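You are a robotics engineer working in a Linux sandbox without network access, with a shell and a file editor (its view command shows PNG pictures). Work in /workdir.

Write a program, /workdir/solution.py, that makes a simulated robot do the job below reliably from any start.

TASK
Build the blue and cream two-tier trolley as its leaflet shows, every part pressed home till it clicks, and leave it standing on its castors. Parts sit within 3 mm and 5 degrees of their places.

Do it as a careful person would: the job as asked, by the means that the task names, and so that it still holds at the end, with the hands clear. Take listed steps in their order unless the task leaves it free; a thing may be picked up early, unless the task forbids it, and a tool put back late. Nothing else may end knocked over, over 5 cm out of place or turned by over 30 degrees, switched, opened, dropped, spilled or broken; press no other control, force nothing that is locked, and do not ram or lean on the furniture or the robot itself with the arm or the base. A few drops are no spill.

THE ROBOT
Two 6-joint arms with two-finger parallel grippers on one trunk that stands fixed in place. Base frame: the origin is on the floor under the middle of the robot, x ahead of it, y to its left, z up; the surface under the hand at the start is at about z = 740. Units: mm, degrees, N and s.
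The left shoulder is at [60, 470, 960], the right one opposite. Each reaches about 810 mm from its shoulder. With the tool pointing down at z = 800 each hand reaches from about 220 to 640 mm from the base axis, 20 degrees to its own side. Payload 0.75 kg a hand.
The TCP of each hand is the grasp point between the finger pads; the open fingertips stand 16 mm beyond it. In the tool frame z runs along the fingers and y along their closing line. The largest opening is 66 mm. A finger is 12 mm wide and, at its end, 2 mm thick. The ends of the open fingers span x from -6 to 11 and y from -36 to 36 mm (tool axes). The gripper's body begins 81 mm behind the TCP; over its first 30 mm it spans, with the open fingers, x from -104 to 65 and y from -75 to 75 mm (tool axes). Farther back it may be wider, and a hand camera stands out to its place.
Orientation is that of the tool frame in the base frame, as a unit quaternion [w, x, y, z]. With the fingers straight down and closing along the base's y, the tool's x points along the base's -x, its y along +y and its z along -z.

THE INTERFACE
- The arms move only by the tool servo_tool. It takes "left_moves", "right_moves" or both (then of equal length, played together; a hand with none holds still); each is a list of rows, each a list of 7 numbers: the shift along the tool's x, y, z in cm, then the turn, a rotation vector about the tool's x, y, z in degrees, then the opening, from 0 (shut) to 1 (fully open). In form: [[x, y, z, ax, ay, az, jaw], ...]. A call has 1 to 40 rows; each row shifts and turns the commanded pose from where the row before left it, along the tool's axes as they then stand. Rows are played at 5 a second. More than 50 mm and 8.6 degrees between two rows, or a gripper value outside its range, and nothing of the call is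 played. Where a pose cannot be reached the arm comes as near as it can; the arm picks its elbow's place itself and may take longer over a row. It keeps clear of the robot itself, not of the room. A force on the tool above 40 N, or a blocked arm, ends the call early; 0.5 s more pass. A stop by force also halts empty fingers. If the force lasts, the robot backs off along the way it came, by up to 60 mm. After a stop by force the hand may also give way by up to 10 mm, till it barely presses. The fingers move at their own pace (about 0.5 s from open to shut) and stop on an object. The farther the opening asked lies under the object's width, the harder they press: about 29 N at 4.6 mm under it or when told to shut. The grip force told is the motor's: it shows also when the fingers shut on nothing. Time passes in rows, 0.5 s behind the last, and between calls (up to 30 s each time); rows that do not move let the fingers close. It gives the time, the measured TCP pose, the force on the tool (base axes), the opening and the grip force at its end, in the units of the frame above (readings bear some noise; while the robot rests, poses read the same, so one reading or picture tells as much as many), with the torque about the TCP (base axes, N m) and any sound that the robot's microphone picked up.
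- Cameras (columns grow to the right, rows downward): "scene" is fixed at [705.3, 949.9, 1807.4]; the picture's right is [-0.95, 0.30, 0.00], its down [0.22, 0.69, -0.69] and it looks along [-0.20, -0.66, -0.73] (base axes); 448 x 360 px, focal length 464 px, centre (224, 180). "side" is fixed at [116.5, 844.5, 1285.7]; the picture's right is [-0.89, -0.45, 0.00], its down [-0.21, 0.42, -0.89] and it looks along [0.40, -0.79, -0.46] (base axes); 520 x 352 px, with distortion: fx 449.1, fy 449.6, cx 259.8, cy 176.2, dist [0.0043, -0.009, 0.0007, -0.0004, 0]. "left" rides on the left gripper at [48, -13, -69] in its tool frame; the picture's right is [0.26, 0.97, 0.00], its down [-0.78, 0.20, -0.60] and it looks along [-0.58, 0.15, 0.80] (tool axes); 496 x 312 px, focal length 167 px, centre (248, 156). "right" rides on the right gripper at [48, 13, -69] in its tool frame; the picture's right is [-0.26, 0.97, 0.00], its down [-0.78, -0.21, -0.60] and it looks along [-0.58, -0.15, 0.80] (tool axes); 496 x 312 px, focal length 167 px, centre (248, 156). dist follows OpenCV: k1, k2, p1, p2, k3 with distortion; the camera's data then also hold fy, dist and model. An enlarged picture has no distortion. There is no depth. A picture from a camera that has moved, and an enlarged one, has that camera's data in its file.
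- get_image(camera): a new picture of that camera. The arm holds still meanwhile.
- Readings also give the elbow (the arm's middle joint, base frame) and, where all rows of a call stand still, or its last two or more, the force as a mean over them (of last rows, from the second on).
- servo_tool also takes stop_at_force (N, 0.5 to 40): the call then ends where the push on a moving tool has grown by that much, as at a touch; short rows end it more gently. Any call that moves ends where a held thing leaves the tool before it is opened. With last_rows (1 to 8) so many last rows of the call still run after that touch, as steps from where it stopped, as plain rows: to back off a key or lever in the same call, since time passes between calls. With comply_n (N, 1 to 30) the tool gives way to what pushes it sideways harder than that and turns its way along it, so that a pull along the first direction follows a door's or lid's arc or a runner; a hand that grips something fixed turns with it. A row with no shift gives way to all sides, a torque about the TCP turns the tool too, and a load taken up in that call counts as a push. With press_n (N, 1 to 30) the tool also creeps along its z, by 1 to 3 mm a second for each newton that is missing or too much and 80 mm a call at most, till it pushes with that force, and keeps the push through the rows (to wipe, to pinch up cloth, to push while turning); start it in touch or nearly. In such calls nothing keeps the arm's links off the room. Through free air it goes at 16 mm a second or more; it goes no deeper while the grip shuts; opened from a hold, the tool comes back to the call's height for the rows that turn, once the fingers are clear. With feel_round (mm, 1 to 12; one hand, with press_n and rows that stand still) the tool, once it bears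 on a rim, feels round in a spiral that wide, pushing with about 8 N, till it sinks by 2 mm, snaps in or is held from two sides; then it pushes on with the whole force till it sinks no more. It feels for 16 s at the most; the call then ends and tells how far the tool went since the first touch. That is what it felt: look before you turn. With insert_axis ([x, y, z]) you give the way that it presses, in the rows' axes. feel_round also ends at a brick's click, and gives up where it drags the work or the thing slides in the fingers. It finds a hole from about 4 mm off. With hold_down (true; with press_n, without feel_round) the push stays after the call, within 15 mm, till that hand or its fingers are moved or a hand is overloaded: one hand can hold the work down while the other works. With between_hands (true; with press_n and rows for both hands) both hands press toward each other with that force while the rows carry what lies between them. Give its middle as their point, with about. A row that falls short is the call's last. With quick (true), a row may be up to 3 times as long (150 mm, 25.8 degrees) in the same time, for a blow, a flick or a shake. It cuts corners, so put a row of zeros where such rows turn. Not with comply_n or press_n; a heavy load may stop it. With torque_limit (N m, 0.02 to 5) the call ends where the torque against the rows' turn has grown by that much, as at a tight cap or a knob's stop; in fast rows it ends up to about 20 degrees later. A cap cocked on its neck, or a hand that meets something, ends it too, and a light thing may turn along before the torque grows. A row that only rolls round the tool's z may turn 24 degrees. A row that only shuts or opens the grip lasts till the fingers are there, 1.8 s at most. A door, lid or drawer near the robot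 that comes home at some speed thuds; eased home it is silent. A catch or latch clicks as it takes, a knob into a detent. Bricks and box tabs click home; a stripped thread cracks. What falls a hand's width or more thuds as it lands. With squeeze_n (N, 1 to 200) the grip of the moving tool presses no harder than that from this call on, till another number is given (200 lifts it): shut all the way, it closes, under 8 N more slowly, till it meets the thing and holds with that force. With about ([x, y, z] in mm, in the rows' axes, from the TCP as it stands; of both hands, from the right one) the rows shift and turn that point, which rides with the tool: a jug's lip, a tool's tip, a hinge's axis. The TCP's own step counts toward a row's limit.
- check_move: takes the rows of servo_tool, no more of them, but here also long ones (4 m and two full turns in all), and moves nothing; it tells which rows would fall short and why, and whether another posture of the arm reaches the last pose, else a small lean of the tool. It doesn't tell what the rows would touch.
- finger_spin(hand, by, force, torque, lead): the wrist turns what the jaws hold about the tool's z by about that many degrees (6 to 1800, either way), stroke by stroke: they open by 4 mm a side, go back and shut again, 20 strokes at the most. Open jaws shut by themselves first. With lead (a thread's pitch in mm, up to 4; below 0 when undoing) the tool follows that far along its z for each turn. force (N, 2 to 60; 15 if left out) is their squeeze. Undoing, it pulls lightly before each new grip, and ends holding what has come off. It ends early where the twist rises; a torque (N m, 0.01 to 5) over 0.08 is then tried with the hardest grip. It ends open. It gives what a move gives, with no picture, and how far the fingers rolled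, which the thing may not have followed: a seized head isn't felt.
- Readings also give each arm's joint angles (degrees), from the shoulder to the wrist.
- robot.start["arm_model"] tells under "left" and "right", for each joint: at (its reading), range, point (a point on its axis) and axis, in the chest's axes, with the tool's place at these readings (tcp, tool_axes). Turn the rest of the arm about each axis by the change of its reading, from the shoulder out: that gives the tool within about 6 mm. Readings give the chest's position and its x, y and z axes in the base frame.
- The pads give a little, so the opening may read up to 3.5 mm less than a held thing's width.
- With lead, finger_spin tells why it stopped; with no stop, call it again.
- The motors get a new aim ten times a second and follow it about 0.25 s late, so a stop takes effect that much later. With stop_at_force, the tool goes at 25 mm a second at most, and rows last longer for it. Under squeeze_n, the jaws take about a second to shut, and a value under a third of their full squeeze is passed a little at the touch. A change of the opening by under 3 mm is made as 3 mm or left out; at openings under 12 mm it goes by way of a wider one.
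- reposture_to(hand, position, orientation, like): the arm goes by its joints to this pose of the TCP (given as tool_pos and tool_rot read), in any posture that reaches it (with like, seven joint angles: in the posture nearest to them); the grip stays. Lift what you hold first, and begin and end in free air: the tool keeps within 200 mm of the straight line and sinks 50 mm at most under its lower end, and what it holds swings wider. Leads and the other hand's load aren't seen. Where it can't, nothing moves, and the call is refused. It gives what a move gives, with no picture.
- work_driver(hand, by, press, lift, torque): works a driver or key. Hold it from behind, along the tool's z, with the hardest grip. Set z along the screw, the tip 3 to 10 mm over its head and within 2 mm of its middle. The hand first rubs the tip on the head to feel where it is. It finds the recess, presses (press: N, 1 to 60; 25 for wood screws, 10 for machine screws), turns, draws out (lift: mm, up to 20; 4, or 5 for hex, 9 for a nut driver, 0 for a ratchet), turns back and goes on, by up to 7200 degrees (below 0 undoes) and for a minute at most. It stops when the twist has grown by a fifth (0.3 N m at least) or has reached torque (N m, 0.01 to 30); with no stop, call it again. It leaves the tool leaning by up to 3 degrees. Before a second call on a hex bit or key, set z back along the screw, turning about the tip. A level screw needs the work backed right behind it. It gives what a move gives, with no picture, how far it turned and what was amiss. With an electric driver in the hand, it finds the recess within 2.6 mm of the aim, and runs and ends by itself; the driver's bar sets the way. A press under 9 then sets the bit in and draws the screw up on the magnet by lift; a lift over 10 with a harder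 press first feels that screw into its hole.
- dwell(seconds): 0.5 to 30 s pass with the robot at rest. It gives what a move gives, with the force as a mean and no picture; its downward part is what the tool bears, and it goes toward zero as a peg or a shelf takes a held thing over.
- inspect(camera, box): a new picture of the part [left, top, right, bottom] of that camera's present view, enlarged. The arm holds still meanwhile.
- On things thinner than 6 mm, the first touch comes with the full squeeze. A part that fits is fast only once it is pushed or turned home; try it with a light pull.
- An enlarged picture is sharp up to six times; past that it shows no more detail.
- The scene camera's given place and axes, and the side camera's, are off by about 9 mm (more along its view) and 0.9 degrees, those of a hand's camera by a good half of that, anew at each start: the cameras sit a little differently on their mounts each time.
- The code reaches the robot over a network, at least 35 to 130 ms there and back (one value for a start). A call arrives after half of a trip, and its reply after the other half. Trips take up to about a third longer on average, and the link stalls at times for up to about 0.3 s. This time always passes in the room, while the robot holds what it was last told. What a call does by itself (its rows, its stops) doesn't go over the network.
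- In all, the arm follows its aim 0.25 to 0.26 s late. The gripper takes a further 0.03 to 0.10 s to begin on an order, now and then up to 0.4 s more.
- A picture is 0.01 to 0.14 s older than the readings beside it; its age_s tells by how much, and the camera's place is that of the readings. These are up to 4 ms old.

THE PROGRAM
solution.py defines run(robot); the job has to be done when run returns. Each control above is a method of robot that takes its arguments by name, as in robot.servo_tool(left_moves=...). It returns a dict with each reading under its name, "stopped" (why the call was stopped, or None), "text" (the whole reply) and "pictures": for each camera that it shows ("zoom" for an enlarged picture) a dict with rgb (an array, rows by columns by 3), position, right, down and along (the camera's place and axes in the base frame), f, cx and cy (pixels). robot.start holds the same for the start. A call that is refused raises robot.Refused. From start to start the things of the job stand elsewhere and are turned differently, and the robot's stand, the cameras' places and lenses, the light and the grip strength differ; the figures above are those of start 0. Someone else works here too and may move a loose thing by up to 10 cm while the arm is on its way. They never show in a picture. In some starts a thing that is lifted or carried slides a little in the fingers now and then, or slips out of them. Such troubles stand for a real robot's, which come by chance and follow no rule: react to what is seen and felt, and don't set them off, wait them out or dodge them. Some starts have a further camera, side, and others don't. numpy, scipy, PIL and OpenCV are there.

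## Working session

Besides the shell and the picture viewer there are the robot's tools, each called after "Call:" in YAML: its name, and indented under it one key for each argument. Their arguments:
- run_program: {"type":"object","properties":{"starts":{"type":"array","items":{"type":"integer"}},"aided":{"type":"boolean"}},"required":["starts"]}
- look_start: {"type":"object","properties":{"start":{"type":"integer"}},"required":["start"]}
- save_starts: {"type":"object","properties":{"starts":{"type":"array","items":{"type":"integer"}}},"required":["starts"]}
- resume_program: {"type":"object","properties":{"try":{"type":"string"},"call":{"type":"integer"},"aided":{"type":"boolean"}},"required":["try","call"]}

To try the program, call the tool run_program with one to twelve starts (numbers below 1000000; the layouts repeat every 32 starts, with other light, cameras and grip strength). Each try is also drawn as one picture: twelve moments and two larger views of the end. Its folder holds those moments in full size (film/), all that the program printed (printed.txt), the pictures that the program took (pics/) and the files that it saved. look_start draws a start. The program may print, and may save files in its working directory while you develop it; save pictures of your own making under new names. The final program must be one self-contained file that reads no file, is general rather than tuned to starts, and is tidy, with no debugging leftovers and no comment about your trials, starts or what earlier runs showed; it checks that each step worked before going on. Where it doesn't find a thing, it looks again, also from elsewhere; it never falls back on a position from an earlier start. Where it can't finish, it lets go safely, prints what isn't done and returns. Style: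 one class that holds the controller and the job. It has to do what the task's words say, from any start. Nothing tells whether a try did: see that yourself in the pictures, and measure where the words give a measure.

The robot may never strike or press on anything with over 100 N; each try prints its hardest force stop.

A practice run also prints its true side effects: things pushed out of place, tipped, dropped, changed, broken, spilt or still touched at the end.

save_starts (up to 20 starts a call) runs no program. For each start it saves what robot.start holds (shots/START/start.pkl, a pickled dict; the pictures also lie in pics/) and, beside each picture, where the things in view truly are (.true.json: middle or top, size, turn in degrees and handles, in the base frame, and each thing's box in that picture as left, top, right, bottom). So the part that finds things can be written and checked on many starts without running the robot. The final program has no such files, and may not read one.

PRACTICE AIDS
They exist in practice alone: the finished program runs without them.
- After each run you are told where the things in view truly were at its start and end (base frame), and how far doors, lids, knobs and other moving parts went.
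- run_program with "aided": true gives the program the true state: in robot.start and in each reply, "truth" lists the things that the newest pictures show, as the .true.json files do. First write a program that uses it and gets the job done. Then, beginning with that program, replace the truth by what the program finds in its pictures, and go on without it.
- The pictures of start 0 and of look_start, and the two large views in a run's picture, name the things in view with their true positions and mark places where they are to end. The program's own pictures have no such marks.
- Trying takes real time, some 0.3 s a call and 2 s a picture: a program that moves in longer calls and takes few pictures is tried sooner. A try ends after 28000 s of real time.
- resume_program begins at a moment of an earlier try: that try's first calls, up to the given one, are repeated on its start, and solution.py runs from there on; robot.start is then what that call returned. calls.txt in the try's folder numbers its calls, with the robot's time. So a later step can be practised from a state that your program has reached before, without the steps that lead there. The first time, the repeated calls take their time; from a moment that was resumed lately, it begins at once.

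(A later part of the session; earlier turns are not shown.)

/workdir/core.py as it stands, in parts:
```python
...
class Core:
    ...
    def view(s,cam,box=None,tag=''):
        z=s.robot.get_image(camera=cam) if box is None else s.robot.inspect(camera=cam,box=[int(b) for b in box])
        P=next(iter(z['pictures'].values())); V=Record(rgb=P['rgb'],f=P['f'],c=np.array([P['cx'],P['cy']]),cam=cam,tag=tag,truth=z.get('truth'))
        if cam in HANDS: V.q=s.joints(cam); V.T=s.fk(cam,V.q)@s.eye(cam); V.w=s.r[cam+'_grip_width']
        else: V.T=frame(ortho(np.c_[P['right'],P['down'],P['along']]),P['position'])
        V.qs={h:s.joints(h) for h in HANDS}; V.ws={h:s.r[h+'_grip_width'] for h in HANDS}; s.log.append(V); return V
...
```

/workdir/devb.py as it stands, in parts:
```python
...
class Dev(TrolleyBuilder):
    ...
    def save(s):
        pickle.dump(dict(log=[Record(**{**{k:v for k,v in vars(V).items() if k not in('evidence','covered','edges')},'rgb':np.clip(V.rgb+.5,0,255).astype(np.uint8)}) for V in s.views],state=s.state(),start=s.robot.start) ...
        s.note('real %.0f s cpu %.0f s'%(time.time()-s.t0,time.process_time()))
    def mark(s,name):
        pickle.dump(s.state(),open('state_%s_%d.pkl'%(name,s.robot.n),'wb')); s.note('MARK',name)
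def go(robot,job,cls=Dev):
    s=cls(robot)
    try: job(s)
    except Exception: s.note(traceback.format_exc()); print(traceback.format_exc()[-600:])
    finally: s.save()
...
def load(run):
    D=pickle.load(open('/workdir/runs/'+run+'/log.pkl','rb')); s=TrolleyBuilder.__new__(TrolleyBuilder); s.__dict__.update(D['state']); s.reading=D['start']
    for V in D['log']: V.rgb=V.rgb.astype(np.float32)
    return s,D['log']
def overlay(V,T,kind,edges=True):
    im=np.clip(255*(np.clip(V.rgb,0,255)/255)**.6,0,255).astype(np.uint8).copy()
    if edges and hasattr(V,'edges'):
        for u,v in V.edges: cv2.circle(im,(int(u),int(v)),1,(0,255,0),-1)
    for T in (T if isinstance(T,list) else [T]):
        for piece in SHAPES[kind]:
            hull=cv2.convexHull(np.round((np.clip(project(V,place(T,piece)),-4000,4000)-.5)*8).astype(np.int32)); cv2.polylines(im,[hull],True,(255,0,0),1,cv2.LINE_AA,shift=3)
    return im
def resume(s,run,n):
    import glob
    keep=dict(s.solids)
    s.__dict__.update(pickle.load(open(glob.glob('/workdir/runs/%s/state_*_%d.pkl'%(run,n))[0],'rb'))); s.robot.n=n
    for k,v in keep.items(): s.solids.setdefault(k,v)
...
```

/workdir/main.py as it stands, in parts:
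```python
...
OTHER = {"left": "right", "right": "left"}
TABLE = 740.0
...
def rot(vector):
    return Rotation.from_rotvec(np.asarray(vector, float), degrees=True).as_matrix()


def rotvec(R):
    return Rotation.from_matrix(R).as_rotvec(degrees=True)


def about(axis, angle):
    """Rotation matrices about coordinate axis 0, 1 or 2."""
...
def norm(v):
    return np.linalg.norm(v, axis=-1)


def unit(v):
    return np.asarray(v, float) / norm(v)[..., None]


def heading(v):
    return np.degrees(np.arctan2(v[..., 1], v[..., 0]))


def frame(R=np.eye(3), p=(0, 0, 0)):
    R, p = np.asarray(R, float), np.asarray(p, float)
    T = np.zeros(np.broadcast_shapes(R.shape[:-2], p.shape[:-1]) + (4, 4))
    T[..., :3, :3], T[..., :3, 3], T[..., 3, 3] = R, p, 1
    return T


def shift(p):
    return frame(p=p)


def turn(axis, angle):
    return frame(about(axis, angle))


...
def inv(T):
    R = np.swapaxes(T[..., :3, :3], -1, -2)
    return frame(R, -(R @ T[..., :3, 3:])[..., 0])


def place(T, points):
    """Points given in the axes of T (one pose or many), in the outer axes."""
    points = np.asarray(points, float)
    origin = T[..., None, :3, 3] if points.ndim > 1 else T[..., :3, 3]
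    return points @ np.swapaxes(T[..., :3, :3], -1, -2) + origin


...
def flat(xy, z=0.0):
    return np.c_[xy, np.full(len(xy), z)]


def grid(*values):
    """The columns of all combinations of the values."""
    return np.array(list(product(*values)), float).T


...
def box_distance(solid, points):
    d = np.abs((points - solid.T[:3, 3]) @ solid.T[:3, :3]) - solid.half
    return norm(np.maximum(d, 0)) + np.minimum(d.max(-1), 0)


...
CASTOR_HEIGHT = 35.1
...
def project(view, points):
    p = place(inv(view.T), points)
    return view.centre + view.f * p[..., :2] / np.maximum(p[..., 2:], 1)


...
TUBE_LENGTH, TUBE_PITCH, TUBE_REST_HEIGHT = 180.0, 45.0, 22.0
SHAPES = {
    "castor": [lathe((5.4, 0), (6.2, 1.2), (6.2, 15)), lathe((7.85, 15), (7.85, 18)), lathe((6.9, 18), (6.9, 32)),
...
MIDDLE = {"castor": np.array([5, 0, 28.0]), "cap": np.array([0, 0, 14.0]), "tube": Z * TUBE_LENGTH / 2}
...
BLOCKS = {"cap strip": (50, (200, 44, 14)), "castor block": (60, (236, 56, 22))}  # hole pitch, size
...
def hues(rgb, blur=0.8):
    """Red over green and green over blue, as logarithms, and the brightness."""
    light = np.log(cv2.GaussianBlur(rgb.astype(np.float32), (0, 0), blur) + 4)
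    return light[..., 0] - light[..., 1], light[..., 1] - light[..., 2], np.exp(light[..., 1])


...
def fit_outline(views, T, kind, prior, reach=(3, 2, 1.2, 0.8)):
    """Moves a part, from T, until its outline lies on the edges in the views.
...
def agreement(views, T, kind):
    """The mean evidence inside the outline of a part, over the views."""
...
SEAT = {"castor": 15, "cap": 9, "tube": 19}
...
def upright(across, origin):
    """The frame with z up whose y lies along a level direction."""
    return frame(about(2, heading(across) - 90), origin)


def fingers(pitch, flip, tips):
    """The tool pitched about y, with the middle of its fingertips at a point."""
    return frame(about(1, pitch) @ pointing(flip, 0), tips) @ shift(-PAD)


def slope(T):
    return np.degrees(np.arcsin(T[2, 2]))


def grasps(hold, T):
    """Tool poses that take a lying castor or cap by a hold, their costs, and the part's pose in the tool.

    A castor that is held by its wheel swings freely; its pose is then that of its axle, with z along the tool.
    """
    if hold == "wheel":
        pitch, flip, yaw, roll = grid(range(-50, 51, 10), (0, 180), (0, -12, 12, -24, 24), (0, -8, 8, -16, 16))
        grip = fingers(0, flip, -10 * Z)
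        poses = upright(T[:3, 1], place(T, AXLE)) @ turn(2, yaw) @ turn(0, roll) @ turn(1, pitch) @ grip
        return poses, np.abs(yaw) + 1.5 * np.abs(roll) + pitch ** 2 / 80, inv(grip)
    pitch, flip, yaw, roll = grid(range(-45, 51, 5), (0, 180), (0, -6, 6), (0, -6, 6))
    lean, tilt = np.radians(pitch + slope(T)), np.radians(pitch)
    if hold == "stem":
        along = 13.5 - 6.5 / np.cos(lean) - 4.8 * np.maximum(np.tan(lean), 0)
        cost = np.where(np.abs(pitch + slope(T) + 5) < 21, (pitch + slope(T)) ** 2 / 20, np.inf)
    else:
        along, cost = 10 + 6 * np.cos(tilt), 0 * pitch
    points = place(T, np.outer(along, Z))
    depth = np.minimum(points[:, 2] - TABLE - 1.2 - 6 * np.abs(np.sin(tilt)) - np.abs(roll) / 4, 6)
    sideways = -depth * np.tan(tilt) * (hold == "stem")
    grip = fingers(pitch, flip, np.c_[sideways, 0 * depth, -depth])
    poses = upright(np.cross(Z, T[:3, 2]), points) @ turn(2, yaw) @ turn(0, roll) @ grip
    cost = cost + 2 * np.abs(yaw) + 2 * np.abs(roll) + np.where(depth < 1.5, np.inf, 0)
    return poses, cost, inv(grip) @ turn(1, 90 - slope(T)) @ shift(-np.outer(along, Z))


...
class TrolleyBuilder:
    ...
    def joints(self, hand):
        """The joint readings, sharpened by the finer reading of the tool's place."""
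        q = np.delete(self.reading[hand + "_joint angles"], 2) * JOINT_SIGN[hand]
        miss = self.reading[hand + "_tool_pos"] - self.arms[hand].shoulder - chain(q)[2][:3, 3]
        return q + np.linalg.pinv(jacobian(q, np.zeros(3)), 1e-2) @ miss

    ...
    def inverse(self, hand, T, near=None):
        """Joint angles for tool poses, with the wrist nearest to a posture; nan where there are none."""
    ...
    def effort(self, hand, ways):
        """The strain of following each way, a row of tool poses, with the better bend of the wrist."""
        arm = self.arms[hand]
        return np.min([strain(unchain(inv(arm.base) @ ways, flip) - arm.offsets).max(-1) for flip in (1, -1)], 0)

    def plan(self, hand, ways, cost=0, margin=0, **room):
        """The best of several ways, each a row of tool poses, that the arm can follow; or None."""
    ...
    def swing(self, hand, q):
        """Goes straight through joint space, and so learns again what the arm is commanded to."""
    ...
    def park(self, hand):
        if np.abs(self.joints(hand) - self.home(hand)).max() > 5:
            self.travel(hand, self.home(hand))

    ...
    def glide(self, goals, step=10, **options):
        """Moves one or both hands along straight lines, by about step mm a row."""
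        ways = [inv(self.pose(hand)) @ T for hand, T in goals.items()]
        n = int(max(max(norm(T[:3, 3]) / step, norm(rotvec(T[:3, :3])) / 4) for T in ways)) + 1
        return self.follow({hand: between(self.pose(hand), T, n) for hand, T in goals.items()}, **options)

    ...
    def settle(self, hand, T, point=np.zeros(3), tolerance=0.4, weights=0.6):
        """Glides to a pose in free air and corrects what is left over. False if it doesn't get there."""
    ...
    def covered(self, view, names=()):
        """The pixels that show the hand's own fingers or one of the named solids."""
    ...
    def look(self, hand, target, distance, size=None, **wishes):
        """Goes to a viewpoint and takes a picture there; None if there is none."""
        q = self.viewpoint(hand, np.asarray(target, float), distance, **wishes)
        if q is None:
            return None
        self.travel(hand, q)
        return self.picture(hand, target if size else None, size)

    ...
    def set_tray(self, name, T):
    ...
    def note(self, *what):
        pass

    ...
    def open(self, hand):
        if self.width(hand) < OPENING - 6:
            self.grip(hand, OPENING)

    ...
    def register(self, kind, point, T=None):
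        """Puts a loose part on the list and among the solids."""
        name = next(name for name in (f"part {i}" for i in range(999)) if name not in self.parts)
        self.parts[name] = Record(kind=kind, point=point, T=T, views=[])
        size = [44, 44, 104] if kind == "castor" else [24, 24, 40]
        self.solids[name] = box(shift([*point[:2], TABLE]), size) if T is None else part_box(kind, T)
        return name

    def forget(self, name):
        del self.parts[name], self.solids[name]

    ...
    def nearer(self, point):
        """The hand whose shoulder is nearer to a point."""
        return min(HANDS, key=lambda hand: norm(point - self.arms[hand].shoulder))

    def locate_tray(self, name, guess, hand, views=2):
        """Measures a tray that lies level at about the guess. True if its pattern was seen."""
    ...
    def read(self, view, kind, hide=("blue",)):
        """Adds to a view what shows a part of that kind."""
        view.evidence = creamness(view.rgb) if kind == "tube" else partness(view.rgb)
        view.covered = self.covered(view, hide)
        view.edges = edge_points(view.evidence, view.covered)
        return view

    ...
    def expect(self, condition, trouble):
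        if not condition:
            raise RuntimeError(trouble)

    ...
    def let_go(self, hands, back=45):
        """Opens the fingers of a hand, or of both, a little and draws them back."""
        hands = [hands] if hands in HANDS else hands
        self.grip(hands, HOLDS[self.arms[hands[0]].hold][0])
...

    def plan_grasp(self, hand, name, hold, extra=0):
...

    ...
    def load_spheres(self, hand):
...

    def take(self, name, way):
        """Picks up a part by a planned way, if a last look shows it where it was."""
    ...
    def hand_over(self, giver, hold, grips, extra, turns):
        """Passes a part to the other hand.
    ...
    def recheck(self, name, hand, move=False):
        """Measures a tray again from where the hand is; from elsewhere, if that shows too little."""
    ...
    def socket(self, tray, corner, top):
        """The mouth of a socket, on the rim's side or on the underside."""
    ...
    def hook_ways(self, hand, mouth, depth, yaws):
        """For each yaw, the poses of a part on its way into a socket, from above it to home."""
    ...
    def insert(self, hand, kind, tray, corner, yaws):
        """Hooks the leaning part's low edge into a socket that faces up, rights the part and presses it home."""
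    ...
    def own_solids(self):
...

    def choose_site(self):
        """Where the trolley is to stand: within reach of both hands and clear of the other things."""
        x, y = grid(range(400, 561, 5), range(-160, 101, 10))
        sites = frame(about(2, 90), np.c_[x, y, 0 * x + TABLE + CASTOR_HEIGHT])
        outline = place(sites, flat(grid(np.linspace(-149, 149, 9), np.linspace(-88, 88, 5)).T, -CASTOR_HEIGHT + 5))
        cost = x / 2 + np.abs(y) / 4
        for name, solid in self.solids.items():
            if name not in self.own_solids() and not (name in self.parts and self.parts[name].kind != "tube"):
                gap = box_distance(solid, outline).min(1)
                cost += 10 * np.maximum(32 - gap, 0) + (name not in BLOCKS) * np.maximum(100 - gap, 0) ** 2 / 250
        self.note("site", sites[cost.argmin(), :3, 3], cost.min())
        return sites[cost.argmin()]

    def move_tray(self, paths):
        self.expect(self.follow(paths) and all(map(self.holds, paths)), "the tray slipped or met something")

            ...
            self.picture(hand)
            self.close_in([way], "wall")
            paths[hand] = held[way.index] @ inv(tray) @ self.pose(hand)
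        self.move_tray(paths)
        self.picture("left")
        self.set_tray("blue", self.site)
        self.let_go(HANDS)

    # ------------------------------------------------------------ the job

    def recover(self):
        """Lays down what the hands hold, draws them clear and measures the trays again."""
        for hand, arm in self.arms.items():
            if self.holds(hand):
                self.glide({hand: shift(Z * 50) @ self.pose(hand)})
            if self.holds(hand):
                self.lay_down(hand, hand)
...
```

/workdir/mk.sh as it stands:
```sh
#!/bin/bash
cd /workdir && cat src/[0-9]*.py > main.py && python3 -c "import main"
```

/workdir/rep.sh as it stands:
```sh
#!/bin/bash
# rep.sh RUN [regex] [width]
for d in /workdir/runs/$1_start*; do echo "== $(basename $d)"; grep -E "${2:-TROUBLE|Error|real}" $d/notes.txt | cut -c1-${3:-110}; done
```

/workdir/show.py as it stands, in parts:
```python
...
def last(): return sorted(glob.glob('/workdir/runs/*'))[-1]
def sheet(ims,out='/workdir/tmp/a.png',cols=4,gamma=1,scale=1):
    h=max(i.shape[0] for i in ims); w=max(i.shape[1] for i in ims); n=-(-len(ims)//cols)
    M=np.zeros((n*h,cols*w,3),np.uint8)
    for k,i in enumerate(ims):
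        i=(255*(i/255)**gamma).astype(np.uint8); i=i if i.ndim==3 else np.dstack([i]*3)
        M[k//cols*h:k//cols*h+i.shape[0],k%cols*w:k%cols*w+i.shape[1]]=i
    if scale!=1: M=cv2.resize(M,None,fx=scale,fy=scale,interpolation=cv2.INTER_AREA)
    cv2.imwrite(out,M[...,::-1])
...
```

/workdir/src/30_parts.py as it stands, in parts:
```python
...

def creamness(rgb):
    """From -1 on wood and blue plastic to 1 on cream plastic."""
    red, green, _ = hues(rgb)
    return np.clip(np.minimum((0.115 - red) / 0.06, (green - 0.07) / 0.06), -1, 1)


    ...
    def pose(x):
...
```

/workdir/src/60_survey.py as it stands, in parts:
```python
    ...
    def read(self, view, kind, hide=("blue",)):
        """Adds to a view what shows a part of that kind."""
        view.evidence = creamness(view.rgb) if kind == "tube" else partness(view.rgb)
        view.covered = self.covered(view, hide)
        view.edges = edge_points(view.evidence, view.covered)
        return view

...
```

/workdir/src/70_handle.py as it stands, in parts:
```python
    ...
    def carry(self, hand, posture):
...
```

```bash
cd /workdir && python3 - <<'EOF'
p='src/70_handle.py'; s=open(p).read()
a=s.index('    def choose_site'); b=s.index('    def move_tray')
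s=s[:a]+'''    def choose_site(self):
        """Where the trolley is to stand: within reach of both hands and clear of the other things."""
        x, y = grid(range(400, 561, 5), range(-160, 101, 5))
        sites = frame(about(2, 90), np.c_[x, y, 0 * x + TABLE + CASTOR_HEIGHT])
        outline = place(sites, flat(grid(np.linspace(-149, 149, 9), np.linspace(-88, 88, 5)).T, -CASTOR_HEIGHT + 5))
        cost = x / 2 + np.abs(y) / 2
        for name, solid in self.solids.items():
            if name not in self.own_solids() and not (name in self.parts and self.parts[name].kind != "tube"):
                gap = box_distance(solid, outline).min(1)
                cost += 10 * np.maximum(32 - gap, 0) + (name not in BLOCKS) * np.maximum(90 - gap, 0) ** 2 / 150
        self.note("site", sites[cost.argmin(), :3, 3], cost.min())
        return sites[cost.argmin()]

'''+s[b:]
a=s.index('    # ------------------------------------------------------------ the job')
s=s[:a]+'''    # ------------------------------------------------------------ the tubes

    def fetch_tube(self):
        """Picks up the loose tube that lies nearest to the trolley. Returns the hand that has it."""
        name = min((name for name, part in self.parts.items() if part.kind == "tube"),
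                   key=lambda name: norm(self.parts[name].point - self.trays["blue"][:3, 3]))
        T, hand, views = self.parts[name].T, self.nearer(self.parts[name].point), []
        self.park(OTHER[hand])
        for along in (40, 140):
            views.append(self.read(self.look(hand, place(T, Z * along), 170, size=170, avoid=views, ignore=self.solids), "tube"))
        was = T
        T = fit_outline(views, T, "tube", [0.1, 1, 10, 0.3, 0.1, 0.03], (5, 3, 2, 1.2, 0.8))
        self.note("tube fit", agreement(views, T, "tube"), place(inv(was) @ T, MIDDLE["tube"]), rotvec((inv(was) @ T)[:3, :3]), place(T, MIDDLE["tube"]))
        self.forget(name)
        name = self.register("tube", place(T, MIDDLE["tube"]), T)
        way = self.plan_grasp(hand, name, "tube")
        self.expect(way, "a tube can't be reached")
        self.take(name, way)
        return hand

    def fit_tube(self, corner):
        """Stands a tube in a socket of the blue tray, with the hand on that side."""
        hand, giver = self.nearer(self.socket("blue", corner, True)), self.fetch_tube()
        yaws = np.arange(0, 360, 15)
        if giver != hand:
            arm = self.arms[giver]
            arm.inside = arm.inside @ END_FOR_END
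            side, pitch, flip = grid(range(-60, 61, 30), (10, 20, 30), (0, 180))
            grips = turn(2, heading(inv(arm.inside)[:3, 2]) + side) @ tube_grips(55, pitch, flip, 10)
            ends = self.hook_ways(hand, self.socket("blue", corner, True), SEAT["tube"], yaws)[:, [0, -1]]
            extra = self.effort(hand, ends @ grips[:, None, None]).min(1) + 30 - pitch
            yaw, tilt, spin = grid(range(0, 360, 45), (0, 45, 90, 135, 180), range(0, 360, 45))
            self.hand_over(giver, "tube", grips, extra, about(2, yaw) @ about(1, tilt) @ about(2, spin))
            self.park(hand)
        self.recheck("blue", OTHER[hand], True)
        self.insert(hand, "tube", "blue", corner, yaws)
        self.fitted["tube"].add(corner)
        self.let_go(hand)
        self.set_tray("blue", self.trays["blue"])

'''+s[a:]
open(p,'w').write(s)
p='src/30_parts.py'; s=open(p).read()
s=s.replace('''def grasps(hold, T):
''','''def tube_grips(along, pitch, flip, depth):
    """Tool poses, in a tube's axes, that come from its x side and lean toward its upper end."""
    return shift(np.multiply.outer(along, Z)) @ turn(1, 90) @ fingers(-pitch, flip, -depth * Z)


def grasps(hold, T):
''')
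s=s.replace('''    pitch, flip, yaw, roll = grid(range(-45, 51, 5), (0, 180), (0, -6, 6), (0, -6, 6))
''','''    if hold == "tube":
        end, along, pitch, flip, roll = grid((0, 1), (50, 57, 64, 75), (0, 10, 20, 30), (0, 180), (0, -15, 15))
        lying = upright(np.cross(Z, T[:3, 2]), T[:3, 3]) @ turn(1, 90 - slope(T)) @ turn(2, 180)
        depth = min(place(T, MIDDLE["tube"])[2] - TABLE - 4, 9)
        grips = tube_grips(along, pitch, flip, depth)
        poses = lying @ np.array([np.eye(4), END_FOR_END])[end.astype(int)] @ turn(2, roll) @ grips
        return poses, along / 2 + np.abs(roll) - pitch, inv(grips)
    pitch, flip, yaw, roll = grid(range(-45, 51, 5), (0, 180), (0, -6, 6), (0, -6, 6))
''')
s=s.replace('''SHAPES = {''','''END_FOR_END = shift(Z * TUBE_LENGTH) @ turn(0, 180)
SHAPES = {''')
open(p,'w').write(s)
EOF
./mk.sh && python3 - <<'EOF'
import sys; sys.path.insert(0,'/workdir')
from main import *
np.set_printoptions(precision=2,suppress=True)
print(tube_grips(55,np.array([30]),np.array([0]),10))
T=frame(about(1,90),[430,250,762])
P,c,I=grasps('tube',T)
for i in (0,18,96+18): print(P[i], (P[i]@I[i])[:3,2:].T)
EOF
```

```text
[[[-0.5   0.   -0.87  5.61]
  [ 0.    1.    0.    0.  ]
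  [ 0.87  0.   -0.5  59.97]
  [ 0.    0.    0.    1.  ]]]
[[  1.   -0.    0.  476.5]
 [ -0.   -1.   -0.  250. ]
 [  0.    0.   -1.  769. ]
 [  0.    0.    0.    1. ]] [[  1.   0.   0.]
 [430. 250. 762.]]
[[  0.87  -0.    -0.5  484.97]
 [ -0.    -1.    -0.   250.  ]
 [ -0.5    0.    -0.87 768.61]
 [  0.     0.     0.     1.  ]] [[  1.   0.   0.]
 [430. 250. 762.]]
[[ -0.87   0.     0.5  555.03]
 [  0.     1.    -0.   250.  ]
 [ -0.5   -0.    -0.87 768.61]
 [  0.     0.     0.     1.  ]] [[ -1.   0.   0.]
 [610. 250. 762.]]
```

```bash
cd /workdir && cat > solution.py <<'EOF'
import sys; sys.path.insert(0,'/workdir')
from devb import *
def job(s):
    resume(s,'042_start0',408)
    s.park('right'); s.locate_tray('blue',s.site,'left')
    for c in sorted(range(4),key=lambda c:s.socket('blue',c,True)@[-.3,1,0]):
        s.fit_tube(c); s.mark('tube')
def run(robot): go(robot,job)
EOF
cat > tmp/off3.py <<'EOF'
import sys; sys.path.insert(0,'/workdir/tmp')
from off import *
class F(Fake):
    def fetch_tube(self):
        name = min((name for name, part in self.parts.items() if part.kind == "tube"), key=lambda name: norm(self.parts[name].point - self.trays["blue"][:3, 3]))
        way=self.plan_grasp('left',name,'tube'); print('grasp',way.cost,way.q[-1],way.inside[:3,3]); self.park('right'); self.q['left']=way.q[0]; self.arms['left'].hold='tube'; self.arms['left'].opening=0
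        self.arms['left'].inside=way.inside; self.forget(name); self.load_spheres('left'); return 'left'
    def follow(s,paths,forces=None,*a,**k):
        if forces is not None: s.snaps+=1
        return super().follow(paths)
s=F('042_start0',408)
for c in sorted(range(4),key=lambda c:s.socket('blue',c,True)@[-.3,1,0]):
    t=time.time(); s.fit_tube(c); print('time',time.time()-t)
EOF
python3 tmp/off3.py 2>&1 | tail -40
```

```text
grasp 14.995332503129722 [-25.24  42.84  84.64  12.66  38.62 -39.94] [-53.14  -0.    27.04]
meet [330.   0. 910.] [0.71 0.   0.71] 13.53 [-40.93  33.98 105.61  32.55 -66.93 -72.2 ]
taker 10.24 [55.14 25.46 78.36  5.29 51.71 34.37]
took tube [np.float64(11.5)]
handed [ 0. -0.  0.] [ 0.  0. -0.]
insert 3 60 12.88 [ 46.42  38.23  94.61  81.88 -35.39 -53.97]
hooked [-2.52 -1.63 -7.  ] 11.5
time 0.3500349521636963
grasp 15.786562108407997 [-20.41  40.15  90.1   11.26  34.99 -34.62] [-53.14  -0.    27.04]
meet [330.   0. 910.] [0.71 0.   0.71] 10.44 [-40.93  33.98 105.61  32.55 -66.93 -72.2 ]
taker 7.05 [55.14 25.46 78.36  5.29 51.71 34.37]
took tube [np.float64(11.5)]
handed [ 0. -0.  0.] [ 0.  0. -0.]
insert 2 105 8.3 [ 44.24  19.37 134.29  -6.64 -31.28   5.04]
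hooked [-2.17 -2.07 -7.  ] 11.5
time 0.39926671981811523
grasp 16.26937992497767 [-14.83  38.72  93.01   8.52  32.64 -27.19] [-46.56  -0.    24.64]
insert 1 90 13.5 [-15.44  53.21  73.92 -85.14  68.3  -60.4 ]
hooked [-2.47  1.7  -7.  ] 11.5
time 0.11347603797912598
grasp 14.602673672589424 [ -7.93  49.52  71.5   -5.45  81.99 -10.57] [60.14 -0.   27.04]
insert 0 120 8.51 [-34.96  25.91 132.7   27.29 -47.6  -13.96]
hooked [-2.11  2.13 -7.  ] 11.5
time 0.11830711364746094
```

Call:
resume_program:
  try: "042_start0"
  call: 408

```text
start 0: the program ran to its end; ended at 681 s after 74 calls; force stops 0; side effects: none; picture: runs/043_start0/film.png
truly, at the start (base frame, mm): blue trolley tray middle [500.0, 10.0, 757.0], turned -90.0 degrees; blue castor middle [653.0, 357.0, 749.0], turned -80.0 degrees; blue castor middle [557.0, 454.0, 749.0], turned -161.0 degrees; blue castor middle [470.0, 187.0, 749.0], turned -168.0 degrees; blue castor middle [366.0, 138.0, 749.0], turned -135.0 degrees; cream tube middle [520.0, 388.0, 762.0], turned -90.0 degrees; cream tube middle [520.0, 343.0, 762.0], turned -90.0 degrees; cream tube middle [520.0, 298.0, 762.0], turned -90.0 degrees; cream tube middle [520.0, 253.0, 762.0], turned -90.0 degrees; cream trolley tray middle [480.0, -361.0, 757.0], turned -6.0 degrees; blue end cap middle [575.0, 190.0, 749.0], turned 80.0 degrees; blue end cap middle [374.0, 17.0, 749.0], turned -43.0 degrees; blue end cap middle [395.0, -175.0, 749.0], turned 48.0 degrees; blue end cap middle [269.0, -2.0, 749.0], turned 119.0 degrees; fourth blue castor swivel middle [382.0, 154.0, 755.0], turned to 0.3 degrees (shut 0.0, open 360.0); fourth blue castor wheel middle [386.0, 158.0, 756.0], turned to -2.8 degrees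 (shut 0.0, open 360.0)
truly, at the end (base frame, mm): blue trolley tray middle [463.0, -17.0, 792.0], turned -90.0 degrees; cream tube middle [520.0, 388.0, 762.0], turned -90.0 degrees; cream tube middle [520.0, 343.0, 762.0], turned -90.0 degrees; cream tube middle [520.0, 298.0, 762.0], turned -90.0 degrees; cream tube middle [542.0, -157.0, 883.0], turned 134.0 degrees; cream trolley tray middle [480.0, -361.0, 757.0], turned -6.0 degrees; blue end cap middle [575.0, 190.0, 749.0], turned 80.0 degrees; blue end cap middle [374.0, 17.0, 749.0], turned -43.0 degrees; blue end cap middle [398.0, -177.0, 749.0], turned -42.0 degrees; blue end cap middle [269.0, -2.0, 749.0], turned 119.0 degrees; tube rest middle [520.0, 320.0, 751.0], turned -90.0 degrees; third blue castor swivel middle [549.0, 125.0, 760.0], turned to -40.4 degrees (shut 0.0, open 360.0); third blue castor wheel middle [551.0, 125.0, 753.0], turned to -84.3 degrees (shut 0.0, open 360.0); castor block middle [345.0, 320.0, 751.0], turned -90.0 degrees; fourth blue castor swivel middle [380.0, 128.0, 760.0], turned to -64.7 degrees (shut 0.0, open 360.0); fourth blue castor wheel middle [379.0, 130.0, 753.0], turned to 355.8 degrees (shut 0.0, open 360.0)
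truly, parts that move: fourth blue castor swivel turns from 0 (shut) to 360 (open) degrees: 0.3 at the start, -91 to 0.3 on the way, -64.7 at the end; fourth blue castor wheel turns from 0 (shut) to 360 (open) degrees: -2.8 at the start, -2.8 to 355.8 on the way, 355.8 at the end; first blue castor wheel turns from 0 (shut) to 360 (open) degrees: 5 at the start, -80.8 to 5 on the way, -79.8 at the end; first blue castor swivel turns from 0 (shut) to 360 (open) degrees: -44.3 at the start, -64 to -44.1 on the way, -64 at the end; second blue castor wheel turns from 0 (shut) to 360 (open) degrees: -1.8 at the start, -33.1 to 8.9 on the way, -32.1 at the end; second blue castor swivel turns from 0 (shut) to 360 (open) degrees: 5.6 at the start, -9.6 to 5.9 on the way, -6.4 at the end; third blue castor wheel turns from 0 (shut) to 360 (open) degrees: -12.3 at the start, -84.3 to -12.3 on the way, -84.3 at the end; third blue castor swivel turns from 0 (shut) to 360 (open) degrees: -21.8 at the start, -40.4 to -21.6 on the way, -40.4 at the end
 giver = self.nearer(self.socket("blue", corner, True)), self.fetch_tube()
                                                                  ~~~~~~~~~~~~~~~^^
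  File "/workdir/main.py", line 1632, in fetch_tube
    self.take(name, way)
    ~~~~~~~~~^^^^^^^^^^^
  File "/workdir/main.py", line 1346, in take
    self.expect(agreement([view], part.T, part.kind) > 0.3, f"the {part.kind} has moved")
    ~~~~~~~~~~~^^^^^^^^^^^^^^^^^^^^^^^^^^^^^^^^^^^^^^^^^^^^^^^^^^^^^^^^^^^^^^^^^^^^^^^^^^
  File "/workdir/main.py", line 1297, in expect
    raise RuntimeError(trouble)
RuntimeError: the tube has moved
```

```bash
cd /workdir && cut -c1-150 runs/043_start0/notes.txt | grep -v '^ ' | head -40; python3 - <<'EOF'
import sys; sys.path.insert(0,'/workdir')
from devb import *
s,L=load('043_start0')
ims=[]
T=[p.T for p in s.parts.values() if p.kind=='tube']
for V in [v for v in L if v.tag in('fetch_tube','take')][-3:]:
    s.read(V,'tube'); ims.append(np.vstack([overlay(V,T,'tube'),np.repeat(((V.evidence+1)*127).astype(np.uint8)[...,None],3,2)]))
from PIL import Image
h=min(i.shape[0] for i in ims)
Image.fromarray(np.hstack([cv2.resize(i,(440,554)) for i in ims])).save('tmp/a.png')
EOF
```

```text
[412 t578 v1] tray blue 114 [481.3  -11.94 777.55] [0. 0. 1.] 90.33
[415 t583 v2] tray blue 107 [481.28 -11.7  777.64] [-0. -0.  1.] 90.36
[421 t590 v4] tube fit 0.4 [ 1.29 -2.24 87.58] [-0.43  0.06  0.  ] [531.58 253.76 760.71]
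[425 t594 v5] last look 0.53 11.98 [-25.6   43.19  84.79  13.16  38.34 138.84]
[427 t598 v5] took tube [10.6]
[428 t600 v5] meet [330.   0. 910.] [0.71 0.   0.71] 13.63 [-41.15  34.17 105.1   31.98 -66.73 107.88]
[429 t600 v5] REFUSED reposture_to it found no way there; nothing moved [  24.45   20.74    0.    112.32  -35.02  -45.84 -117.89]
[434 t608 v5] taker 10.16 [55.23 25.02 78.91  5.21 51.73 34.51]
[438 t615 v5] took tube [10.6]
[438 t615 v5] handed [-0.64 -0.61 -0.19] [-0.13  0.25  0.46]
[441 t621 v5] recheck blue False False
[444 t626 v6] tray blue 95 [481.31 -11.5  777.56] [-0. -0.  1.] 90.3
[445 t628 v6] insert 3 60 13.01 [ 45.74  38.94  93.51  81.52 -35.   -54.26]
[446 t628 v6] REFUSED reposture_to it found no way there; nothing moved [ 46.97  32.32   0.   102.15  59.81 -43.9  -28.32]
[448 t630 v6] REFUSED reposture_to it found no way there; nothing moved [ 46.97  32.32   0.   102.16  59.81 -43.9  -28.32]
[453 t641 v6] hooked [-1.23  0.55 -1.33] 10.7
[458 t647 v7] recheck blue None None
[461 t650 v8] tray blue 132 [478.13 -13.47 777.46] [-0.  0.  1.] 90.49
[464 t659 v8] hooked [ -7.23  -3.4  -13.4 ] 10.7
[466 t661 v8] push 9 [0, 0] [0.74 0.03 2.64] [1.2, -0.7, 13.3]
[467 t661 v8] TEXT ['heard: snap']
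[467 t662 v8] push 16 [0, 0] [-1.01 -0.25  1.64] [-0.7, -1.9, 21.0]
[470 t667 v8] MARK tube
[478 t677 v10] tube fit 0.5 [ 7.47 -1.23 87.34] [ 0.19 -0.31  0.  ] [531.34 298.77 754.53]
[482 t681 v11] last look 0.03 34.16 [-18.91  45.87  78.04   2.39  49.7  -25.46]
[482 t681 v11] Traceback (most recent call last):
RuntimeError: the tube has moved

[482 t681 v11] real 38 s cpu 1 s
```

View /workdir/tmp/a.png

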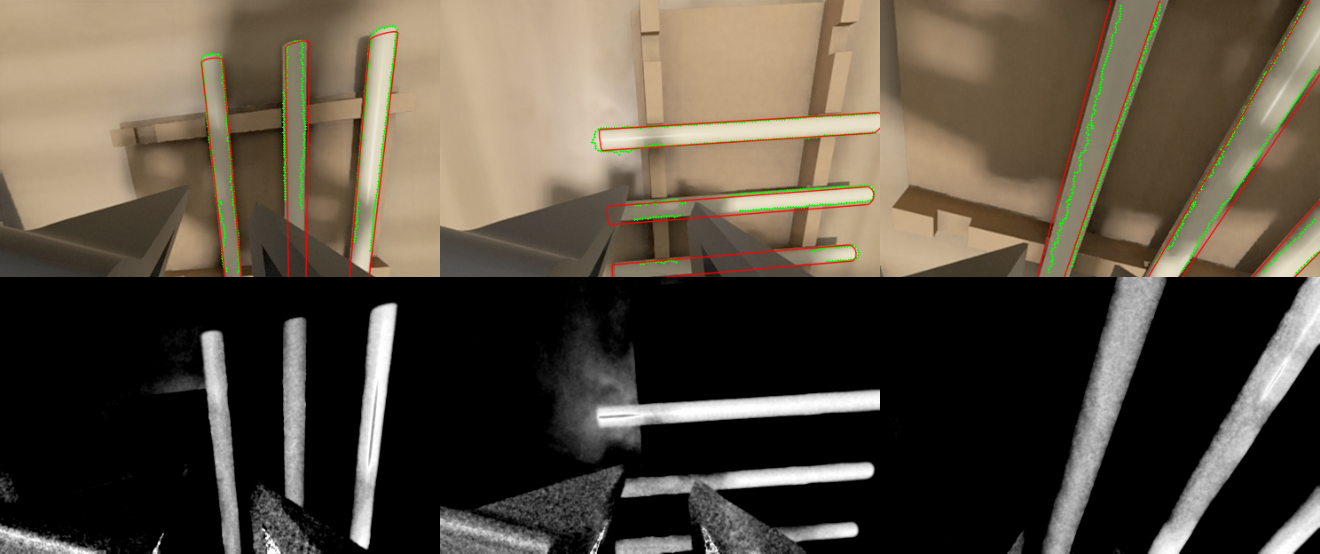

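```bash
cd /workdir && python3 - <<'EOF'
import sys,glob; sys.path.insert(0,'/workdir')
from devb import *
for run in ('041_start0','041_start13','038_start1','038_start4','037_start5','033_start13'):
    try: s,L=load(run)
    except Exception as e: print(run,e); continue
    Ts=[p.T for p in s.parts.values() if p.kind=='tube']
    I=[];O=[]
    for V in L:
        if V.tag not in('scan','pattern_views','examine'): continue
        red,green,light=hues(V.rgb); cov=s.covered(V,['blue'])
        for T in Ts:
            if norm(V.T[:3,3]-place(T,Z*90))>330: continue
            for out,pts in ((I,[[0,0,z] for z in range(10,171,10)]),(O,[[0,y,z] for z in range(10,171,10) for y in(-14,14)])):
                P=place(T,pts); ok=place(inv(V.T),P)[:,2]>40; u,v=project(V,P).astype(int).T; ok&=(u>=0)&(v>=0)&(u<red.shape[1])&(v<red.shape[0]); u,v=u[ok],v[ok]; k=~cov[v,u]
                out+=list(np.c_[red[v,u],green[v,u]][k])
    print(run,len(I),'in',np.percentile(I,[5,50,95],0).T.ravel().round(3).tolist(),'out',np.percentile(O,[5,25,50],0).T.ravel().round(3).tolist())
EOF
```

```text
041_start0 182 in [0.048, 0.07, 0.254, 0.15, 0.205, 0.433] out [0.073, 0.214, 0.256, 0.194, 0.328, 0.363]
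041_start13 59 in [0.006, 0.027, 0.074, 0.053, 0.14, 0.229] out [0.167, 0.202, 0.224, 0.27, 0.316, 0.341]
038_start1 108 in [0.084, 0.088, 0.109, 0.173, 0.19, 0.225] out [0.194, 0.253, 0.277, 0.296, 0.341, 0.359]
038_start4 138 in [0.02, 0.055, 0.092, 0.142, 0.174, 0.256] out [0.18, 0.22, 0.248, 0.27, 0.32, 0.354]
037_start5 151 in [0.017, 0.062, 0.098, 0.147, 0.195, 0.262] out [0.182, 0.234, 0.267, 0.278, 0.328, 0.363]
033_start13 31 in [0.001, 0.015, 0.045, 0.001, 0.096, 0.174] out [0.171, 0.191, 0.229, 0.284, 0.314, 0.354]
```

```bash
cd /workdir && python3 - <<'EOF'
p='src/70_handle.py'; s=open(p).read()
a=s.index('        T, hand, views = self.parts[name].T, self.nearer'); b=s.index('        way = self.plan_grasp(hand, name, "tube")')
s=s[:a]+'        hand = self.nearer(self.parts[name].point)\n'+s[b:]
open(p,'w').write(s)
p='src/60_survey.py'; s=open(p).read()
s=s.replace('view.evidence = creamness(view.rgb) if','view.evidence = creamness(view.rgb, 0.145) if')
open(p,'w').write(s)
p='src/30_parts.py'; s=open(p).read()
s=s.replace('def creamness(rgb):','def creamness(rgb, wood=0.115):').replace('(0.115 - red)','(wood - red)')
open(p,'w').write(s)
EOF
./mk.sh; cat > solution.py <<'EOF'
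import sys; sys.path.insert(0,'/workdir')
from devb import *
def hook(lean,F,h,far):
    L=np.array([[-4,9,1,0],[-4,4,1,0],[-4,1,1,.25],[-4,h/2,1,.7],[-1,h,1,1],[2,h,1,1],[5,h,1,1],[far,h,1,1],[far,h-.5,.75,1],[far-1,h-1,.5,1],[far-2,h-2,.25,1],[far-3,h-3,0,1],[far-4,-8,0,1]])
    return L*[1,1,lean,F]
def job(s):
    resume(s,'042_start0',408)
    s.park('right'); s.locate_tray('blue',s.site,'left')
    hand=s.fetch_tube(); arm=s.arms[hand]; tip=arm.inside[:3,3]
    c=max(range(4),key=lambda c:s.socket('blue',c,True)@[1,1,0])
    s.recheck('blue','right',True); home=s.socket('blue',c,True); yaws=np.arange(0,360,15)
    way=s.plan(hand,(s.hook_ways(hand,home,19,yaws)@inv(arm.inside))[:,[0,1,8,-1]],opening=26,load=np.zeros((0,4)),margin=-2)
    s.carry(hand,way.q[0]); s.mark('hover'); yaw=yaws[way.index]
    for name,H,sign in (('N0 l16',hook(16,0,-2,7),1),('N0 l25 away',hook(25,0,-2.5,7),-1),('N2 l25 away',hook(25,2,-1.5,9),-1),('N4 l16',hook(16,4,-2,7),1)):
      for off in ((0,0),(2.5,0),(0,2.5),(-2.5,0),(0,-2.5)):
        s.recheck('blue','right'); m=s.socket('blue',c,True)
        t=sign*unit((arm.shoulder-m)*[1,1,0]); n=np.cross(Z,t)
        P=frame(rot(np.outer(H[:,2],n)),m+off[0]*t+off[1]*n+np.outer(H[:,0],t)+np.outer(H[:,1],Z))@turn(2,yaw)@inv(arm.inside)
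        if np.isnan(s.inverse(hand,P)).any(): s.note('no reach'); break
        s.settle(hand,P[0],tip,1)
        s.follow({hand:P[1:8]},np.outer(H[1:8,3],-Z),tip); a=place(s.pose(hand),tip)-m
        s.follow({hand:P[8:]},np.outer(H[8:,3],-Z),tip); b=place(s.pose(hand),tip)-m
        s.recheck('blue','right'); d=s.socket('blue',c,True)-m
        B=np.c_[t,n,Z]; s.note('TRIAL',name,off,'drag',a@B,'end',b@B,'tray',d@B)
        if b[2]<-5: s.swing(hand,s.joints(hand)); s.glide({hand:shift((home-m-b)*[1,1,0])@s.pose(hand)},4)
        s.swing(hand,s.joints(hand)); s.glide({hand:shift(Z*(15-b[2]))@s.pose(hand)},5)
def run(robot): go(robot,job)
EOF
```

```text
(no output)
```

Call:
resume_program:
  try: "042_start0"
  call: 408

```text
start 0: the program ran to its end; ended at 1446 s after 452 calls; force stops 0; side effects: trolley tube3 is still touched; picture: runs/044_start0/film.png
truly, at the start (base frame, mm): blue trolley tray middle [500.0, 10.0, 757.0], turned -90.0 degrees; blue castor middle [653.0, 357.0, 749.0], turned -80.0 degrees; blue castor middle [557.0, 454.0, 749.0], turned -161.0 degrees; blue castor middle [470.0, 187.0, 749.0], turned -168.0 degrees; blue castor middle [366.0, 138.0, 749.0], turned -135.0 degrees; cream tube middle [520.0, 388.0, 762.0], turned -90.0 degrees; cream tube middle [520.0, 343.0, 762.0], turned -90.0 degrees; cream tube middle [520.0, 298.0, 762.0], turned -90.0 degrees; cream tube middle [520.0, 253.0, 762.0], turned -90.0 degrees; cream trolley tray middle [480.0, -361.0, 757.0], turned -6.0 degrees; blue end cap middle [575.0, 190.0, 749.0], turned 80.0 degrees; blue end cap middle [374.0, 17.0, 749.0], turned -43.0 degrees; blue end cap middle [395.0, -175.0, 749.0], turned 48.0 degrees; blue end cap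 middle [269.0, -2.0, 749.0], turned 119.0 degrees; fourth blue castor swivel middle [382.0, 154.0, 755.0], turned to 0.3 degrees (shut 0.0, open 360.0); fourth blue castor wheel middle [386.0, 158.0, 756.0], turned to -2.8 degrees (shut 0.0, open 360.0)
truly, at the end (base frame, mm): blue trolley tray middle [462.0, 0.0, 792.0], turned -89.0 degrees; cream tube middle [520.0, 389.0, 762.0], turned -90.0 degrees; cream tube middle [520.0, 344.0, 762.0], turned -90.0 degrees; cream tube middle [520.0, 300.0, 762.0], turned -90.0 degrees; cream tube middle [292.0, 410.0, 1128.0], turned -109.0 degrees; cream trolley tray middle [480.0, -361.0, 757.0], turned -6.0 degrees; blue end cap middle [575.0, 190.0, 749.0], turned 80.0 degrees; blue end cap middle [374.0, 17.0, 749.0], turned -43.0 degrees; blue end cap middle [398.0, -177.0, 749.0], turned -42.0 degrees; blue end cap middle [269.0, -2.0, 749.0], turned 119.0 degrees; castor block middle [345.0, 320.0, 751.0], turned -90.0 degrees; tube rest middle [520.0, 321.0, 751.0], turned -90.0 degrees; second blue castor swivel middle [391.0, -139.0, 760.0], turned to 2.2 degrees (shut 0.0, open 360.0)
truly, parts that move: fourth blue castor swivel turns from 0 (shut) to 360 (open) degrees: 0.3 at the start, -106 to 0.3 on the way, -103.4 at the end; fourth blue castor wheel turns from 0 (shut) to 360 (open) degrees: -2.8 at the start, -2.8 to 529.5 on the way, 508.1 at the end; third blue castor swivel turns from 0 (shut) to 360 (open) degrees: -27.1 at the start, -91.6 to 2.6 on the way, 2.6 at the end; first blue castor swivel turns from 0 (shut) to 360 (open) degrees: -49.2 at the start, -49.2 to -49.2 on the way, -49.2 at the end; third blue castor wheel turns from 0 (shut) to 360 (open) degrees: -62.2 at the start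, -99.1 to 29.8 on the way, -45.4 at the end; first blue castor wheel turns from 0 (shut) to 360 (open) degrees: -39.8 at the start, -39.8 to -39.8 on the way, -39.8 at the end; second blue castor wheel turns from 0 (shut) to 360 (open) degrees: 8.9 at the start, -29.3 to 8.9 on the way, -29.2 at the end; second blue castor swivel turns from 0 (shut) to 360 (open) degrees: -8.2 at the start, -8.2 to 2.2 on the way, 2.2 at the end
```

```bash
cd /workdir && ./rep.sh 044 'TRIAL|TEXT|STOP|reach|Error|real|MARK' 150
```

```text
== 044_start0
[433 t608 v4] MARK hover
[456 t652 v8] TRIAL N0 l16 (0, 0) drag [ 8.58  0.16 -1.56] end [-1.14 -2.26 -2.58] tray [ 3.94 -0.73  0.  ]
[476 t691 v12] TRIAL N0 l16 (2.5, 0) drag [10.36  2.39 -1.29] end [ 1.92 -4.84 -2.6 ] tray [ 1.9  -1.33  0.  ]
[493 t726 v15] TRIAL N0 l16 (0, 2.5) drag [ 8.77  2.61 -2.63] end [ 3.25  2.48 -8.39] tray [4.99 2.77 0.  ]
[519 t773 v19] TRIAL N0 l16 (-2.5, 0) drag [ 3.27  1.53 -1.23] end [-1.77 -2.4  -2.62] tray [-3.26 -2.09  0.  ]
[540 t814 v23] TRIAL N0 l16 (0, -2.5) drag [ 7.76 -1.41 -3.62] end [-0.03 -6.09 -2.69] tray [ 7.06 -1.57  0.  ]
[560 t855 v27] TRIAL N0 l25 away (0, 0) drag [ 6.63  0.27 -2.5 ] end [  2.21  -0.88 -11.84] tray [-1.1  -1.31  0.  ]
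[582 t899 v31] TRIAL N0 l25 away (2.5, 0) drag [ 9.26  0.23 -2.45] end [ 4.03 -0.73 -9.5 ] tray [ 0.17 -1.65  0.  ]
[608 t947 v35] TRIAL N0 l25 away (0, 2.5) drag [ 6.15  4.36 -2.19] end [ 3.77  0.69 -9.1 ] tray [1.19 0.91 0.  ]
[631 t991 v39] TRIAL N0 l25 away (-2.5, 0) drag [ 4.06  0.13 -2.76] end [-0.46 -0.75 -9.95] tray [-4.18 -0.45  0.  ]
[654 t1036 v43] TRIAL N0 l25 away (0, -2.5) drag [ 7.4  -3.34 -0.22] end [ 4.96 -3.76 -2.67] tray [-3.04 -0.92  0.  ]
[673 t1075 v47] TRIAL N2 l25 away (0, 0) drag [ 6.12  1.48 -6.65] end [  2.18   0.89 -14.33] tray [-1.28  1.21  0.  ]
[694 t1118 v51] TRIAL N2 l25 away (2.5, 0) drag [ 9.37  1.3  -6.14] end [  4.54   0.51 -14.71] tray [0.09 1.18 0.  ]
[717 t1163 v55] TRIAL N2 l25 away (0, 2.5) drag [ 6.9   6.9  -1.26] end [ 7.64  3.34 -2.69] tray [7.6  0.96 0.  ]
[737 t1203 v59] TRIAL N2 l25 away (-2.5, 0) drag [ 5.1   2.11 -1.92] end [ 5.07 -1.35 -2.49] tray [ 9.2  -1.58  0.  ]
[757 t1245 v63] TRIAL N2 l25 away (0, -2.5) drag [ 7.15 -0.41 -2.47] end [ 7.36 -2.69 -2.64] tray [9.55 0.19 0.  ]
[777 t1284 v67] TRIAL N4 l16 (0, 0) drag [ 7.23  1.62 -0.94] end [ 1.92 -1.16 -4.53] tray [ 9.46 -5.69  0.  ]
[798 t1325 v71] TRIAL N4 l16 (2.5, 0) drag [12.13  3.88 -1.62] end [ 2.83 -3.6  -3.54] tray [ 4.45 -3.1   0.  ]
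[818 t1365 v75] TRIAL N4 l16 (0, 2.5) drag [ 7.66  5.88 -1.71] end [ 0.96  1.86 -4.3 ] tray [6.93 0.3  0.  ]
[838 t1404 v79] TRIAL N4 l16 (-2.5, 0) drag [ 4.59  3.27 -1.92] end [-1.4   0.19 -4.17] tray [ 5.94 -0.25  0.  ]
[858 t1443 v83] TRIAL N4 l16 (0, -2.5) drag [ 8.01 -0.77 -2.17] end [-0.07 -2.56 -3.8 ] tray [4.64 0.08 0.  ]
[860 t1446 v83] real 372 s cpu 7 s
```

```bash
cd /workdir && sed -n 1,22p runs/044_start0/notes.txt | cut -c1-130; python3 - <<'EOF'
import sys; sys.path.insert(0,'/workdir')
from devb import *
from PIL import Image
s,L=load('044_start0')
Image.fromarray(np.vstack([np.hstack([overlay(V,[],'tube') for V in L[a:a+2]]) for a in (3,5)])).save('tmp/a.png')
EOF
```

```text
[412 t578 v1] tray blue 111 [481.52 -11.95 777.65] [0. 0. 1.] 90.26
[415 t583 v2] tray blue 107 [481.12 -11.47 777.53] [-0. -0.  1.] 90.36
[419 t587 v3] last look 0.49 15.36 [-25.24  42.84  84.64  12.66  38.62 -39.94]
[426 t597 v3] took tube [10.9]
[427 t599 v3] recheck blue False False
[430 t602 v4] tray blue 130 [481.38 -11.66 777.73] [-0. -0.  1.] 90.35
[433 t608 v4] MARK hover
[435 t610 v5] recheck blue None None
[439 t614 v6] tray blue 110 [481.43 -11.81 777.49] [-0. -0.  1.] 90.35
[451 t645 v7] recheck blue None None
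[455 t650 v8] tray blue 109 [478.86  -9.14 777.28] [-0. -0.  1.] 90.46
[456 t652 v8] TRIAL N0 l16 (0, 0) drag [ 8.58  0.16 -1.56] end [-1.14 -2.26 -2.58] tray [ 3.94 -0.73  0.  ]
[460 t655 v9] recheck blue None None
[463 t659 v10] tray blue 117 [479.13  -9.32 777.7 ] [-0. -0.  1.] 90.45
[471 t684 v11] recheck blue (21, np.float64(1.3179698522460406)) 4.94
[475 t689 v12] tray blue 110 [477.21  -6.53 777.55] [-0. -0.  1.] 90.01
[476 t691 v12] TRIAL N0 l16 (2.5, 0) drag [10.36  2.39 -1.29] end [ 1.92 -4.84 -2.6 ] tray [ 1.9  -1.33  0.  ]
[480 t695 v13] recheck blue None None
[483 t698 v14] tray blue 119 [477.42  -6.59 777.58] [-0.  0.  1.] 90.06
[493 t726 v15] recheck blue (26, np.float64(2.196235723646879)) 5.97
[493 t726 v15] TRIAL N0 l16 (0, 2.5) drag [ 8.77  2.61 -2.63] end [ 3.25  2.48 -8.39] tray [4.99 2.77 0.  ]
[499 t733 v16] recheck blue None None
```

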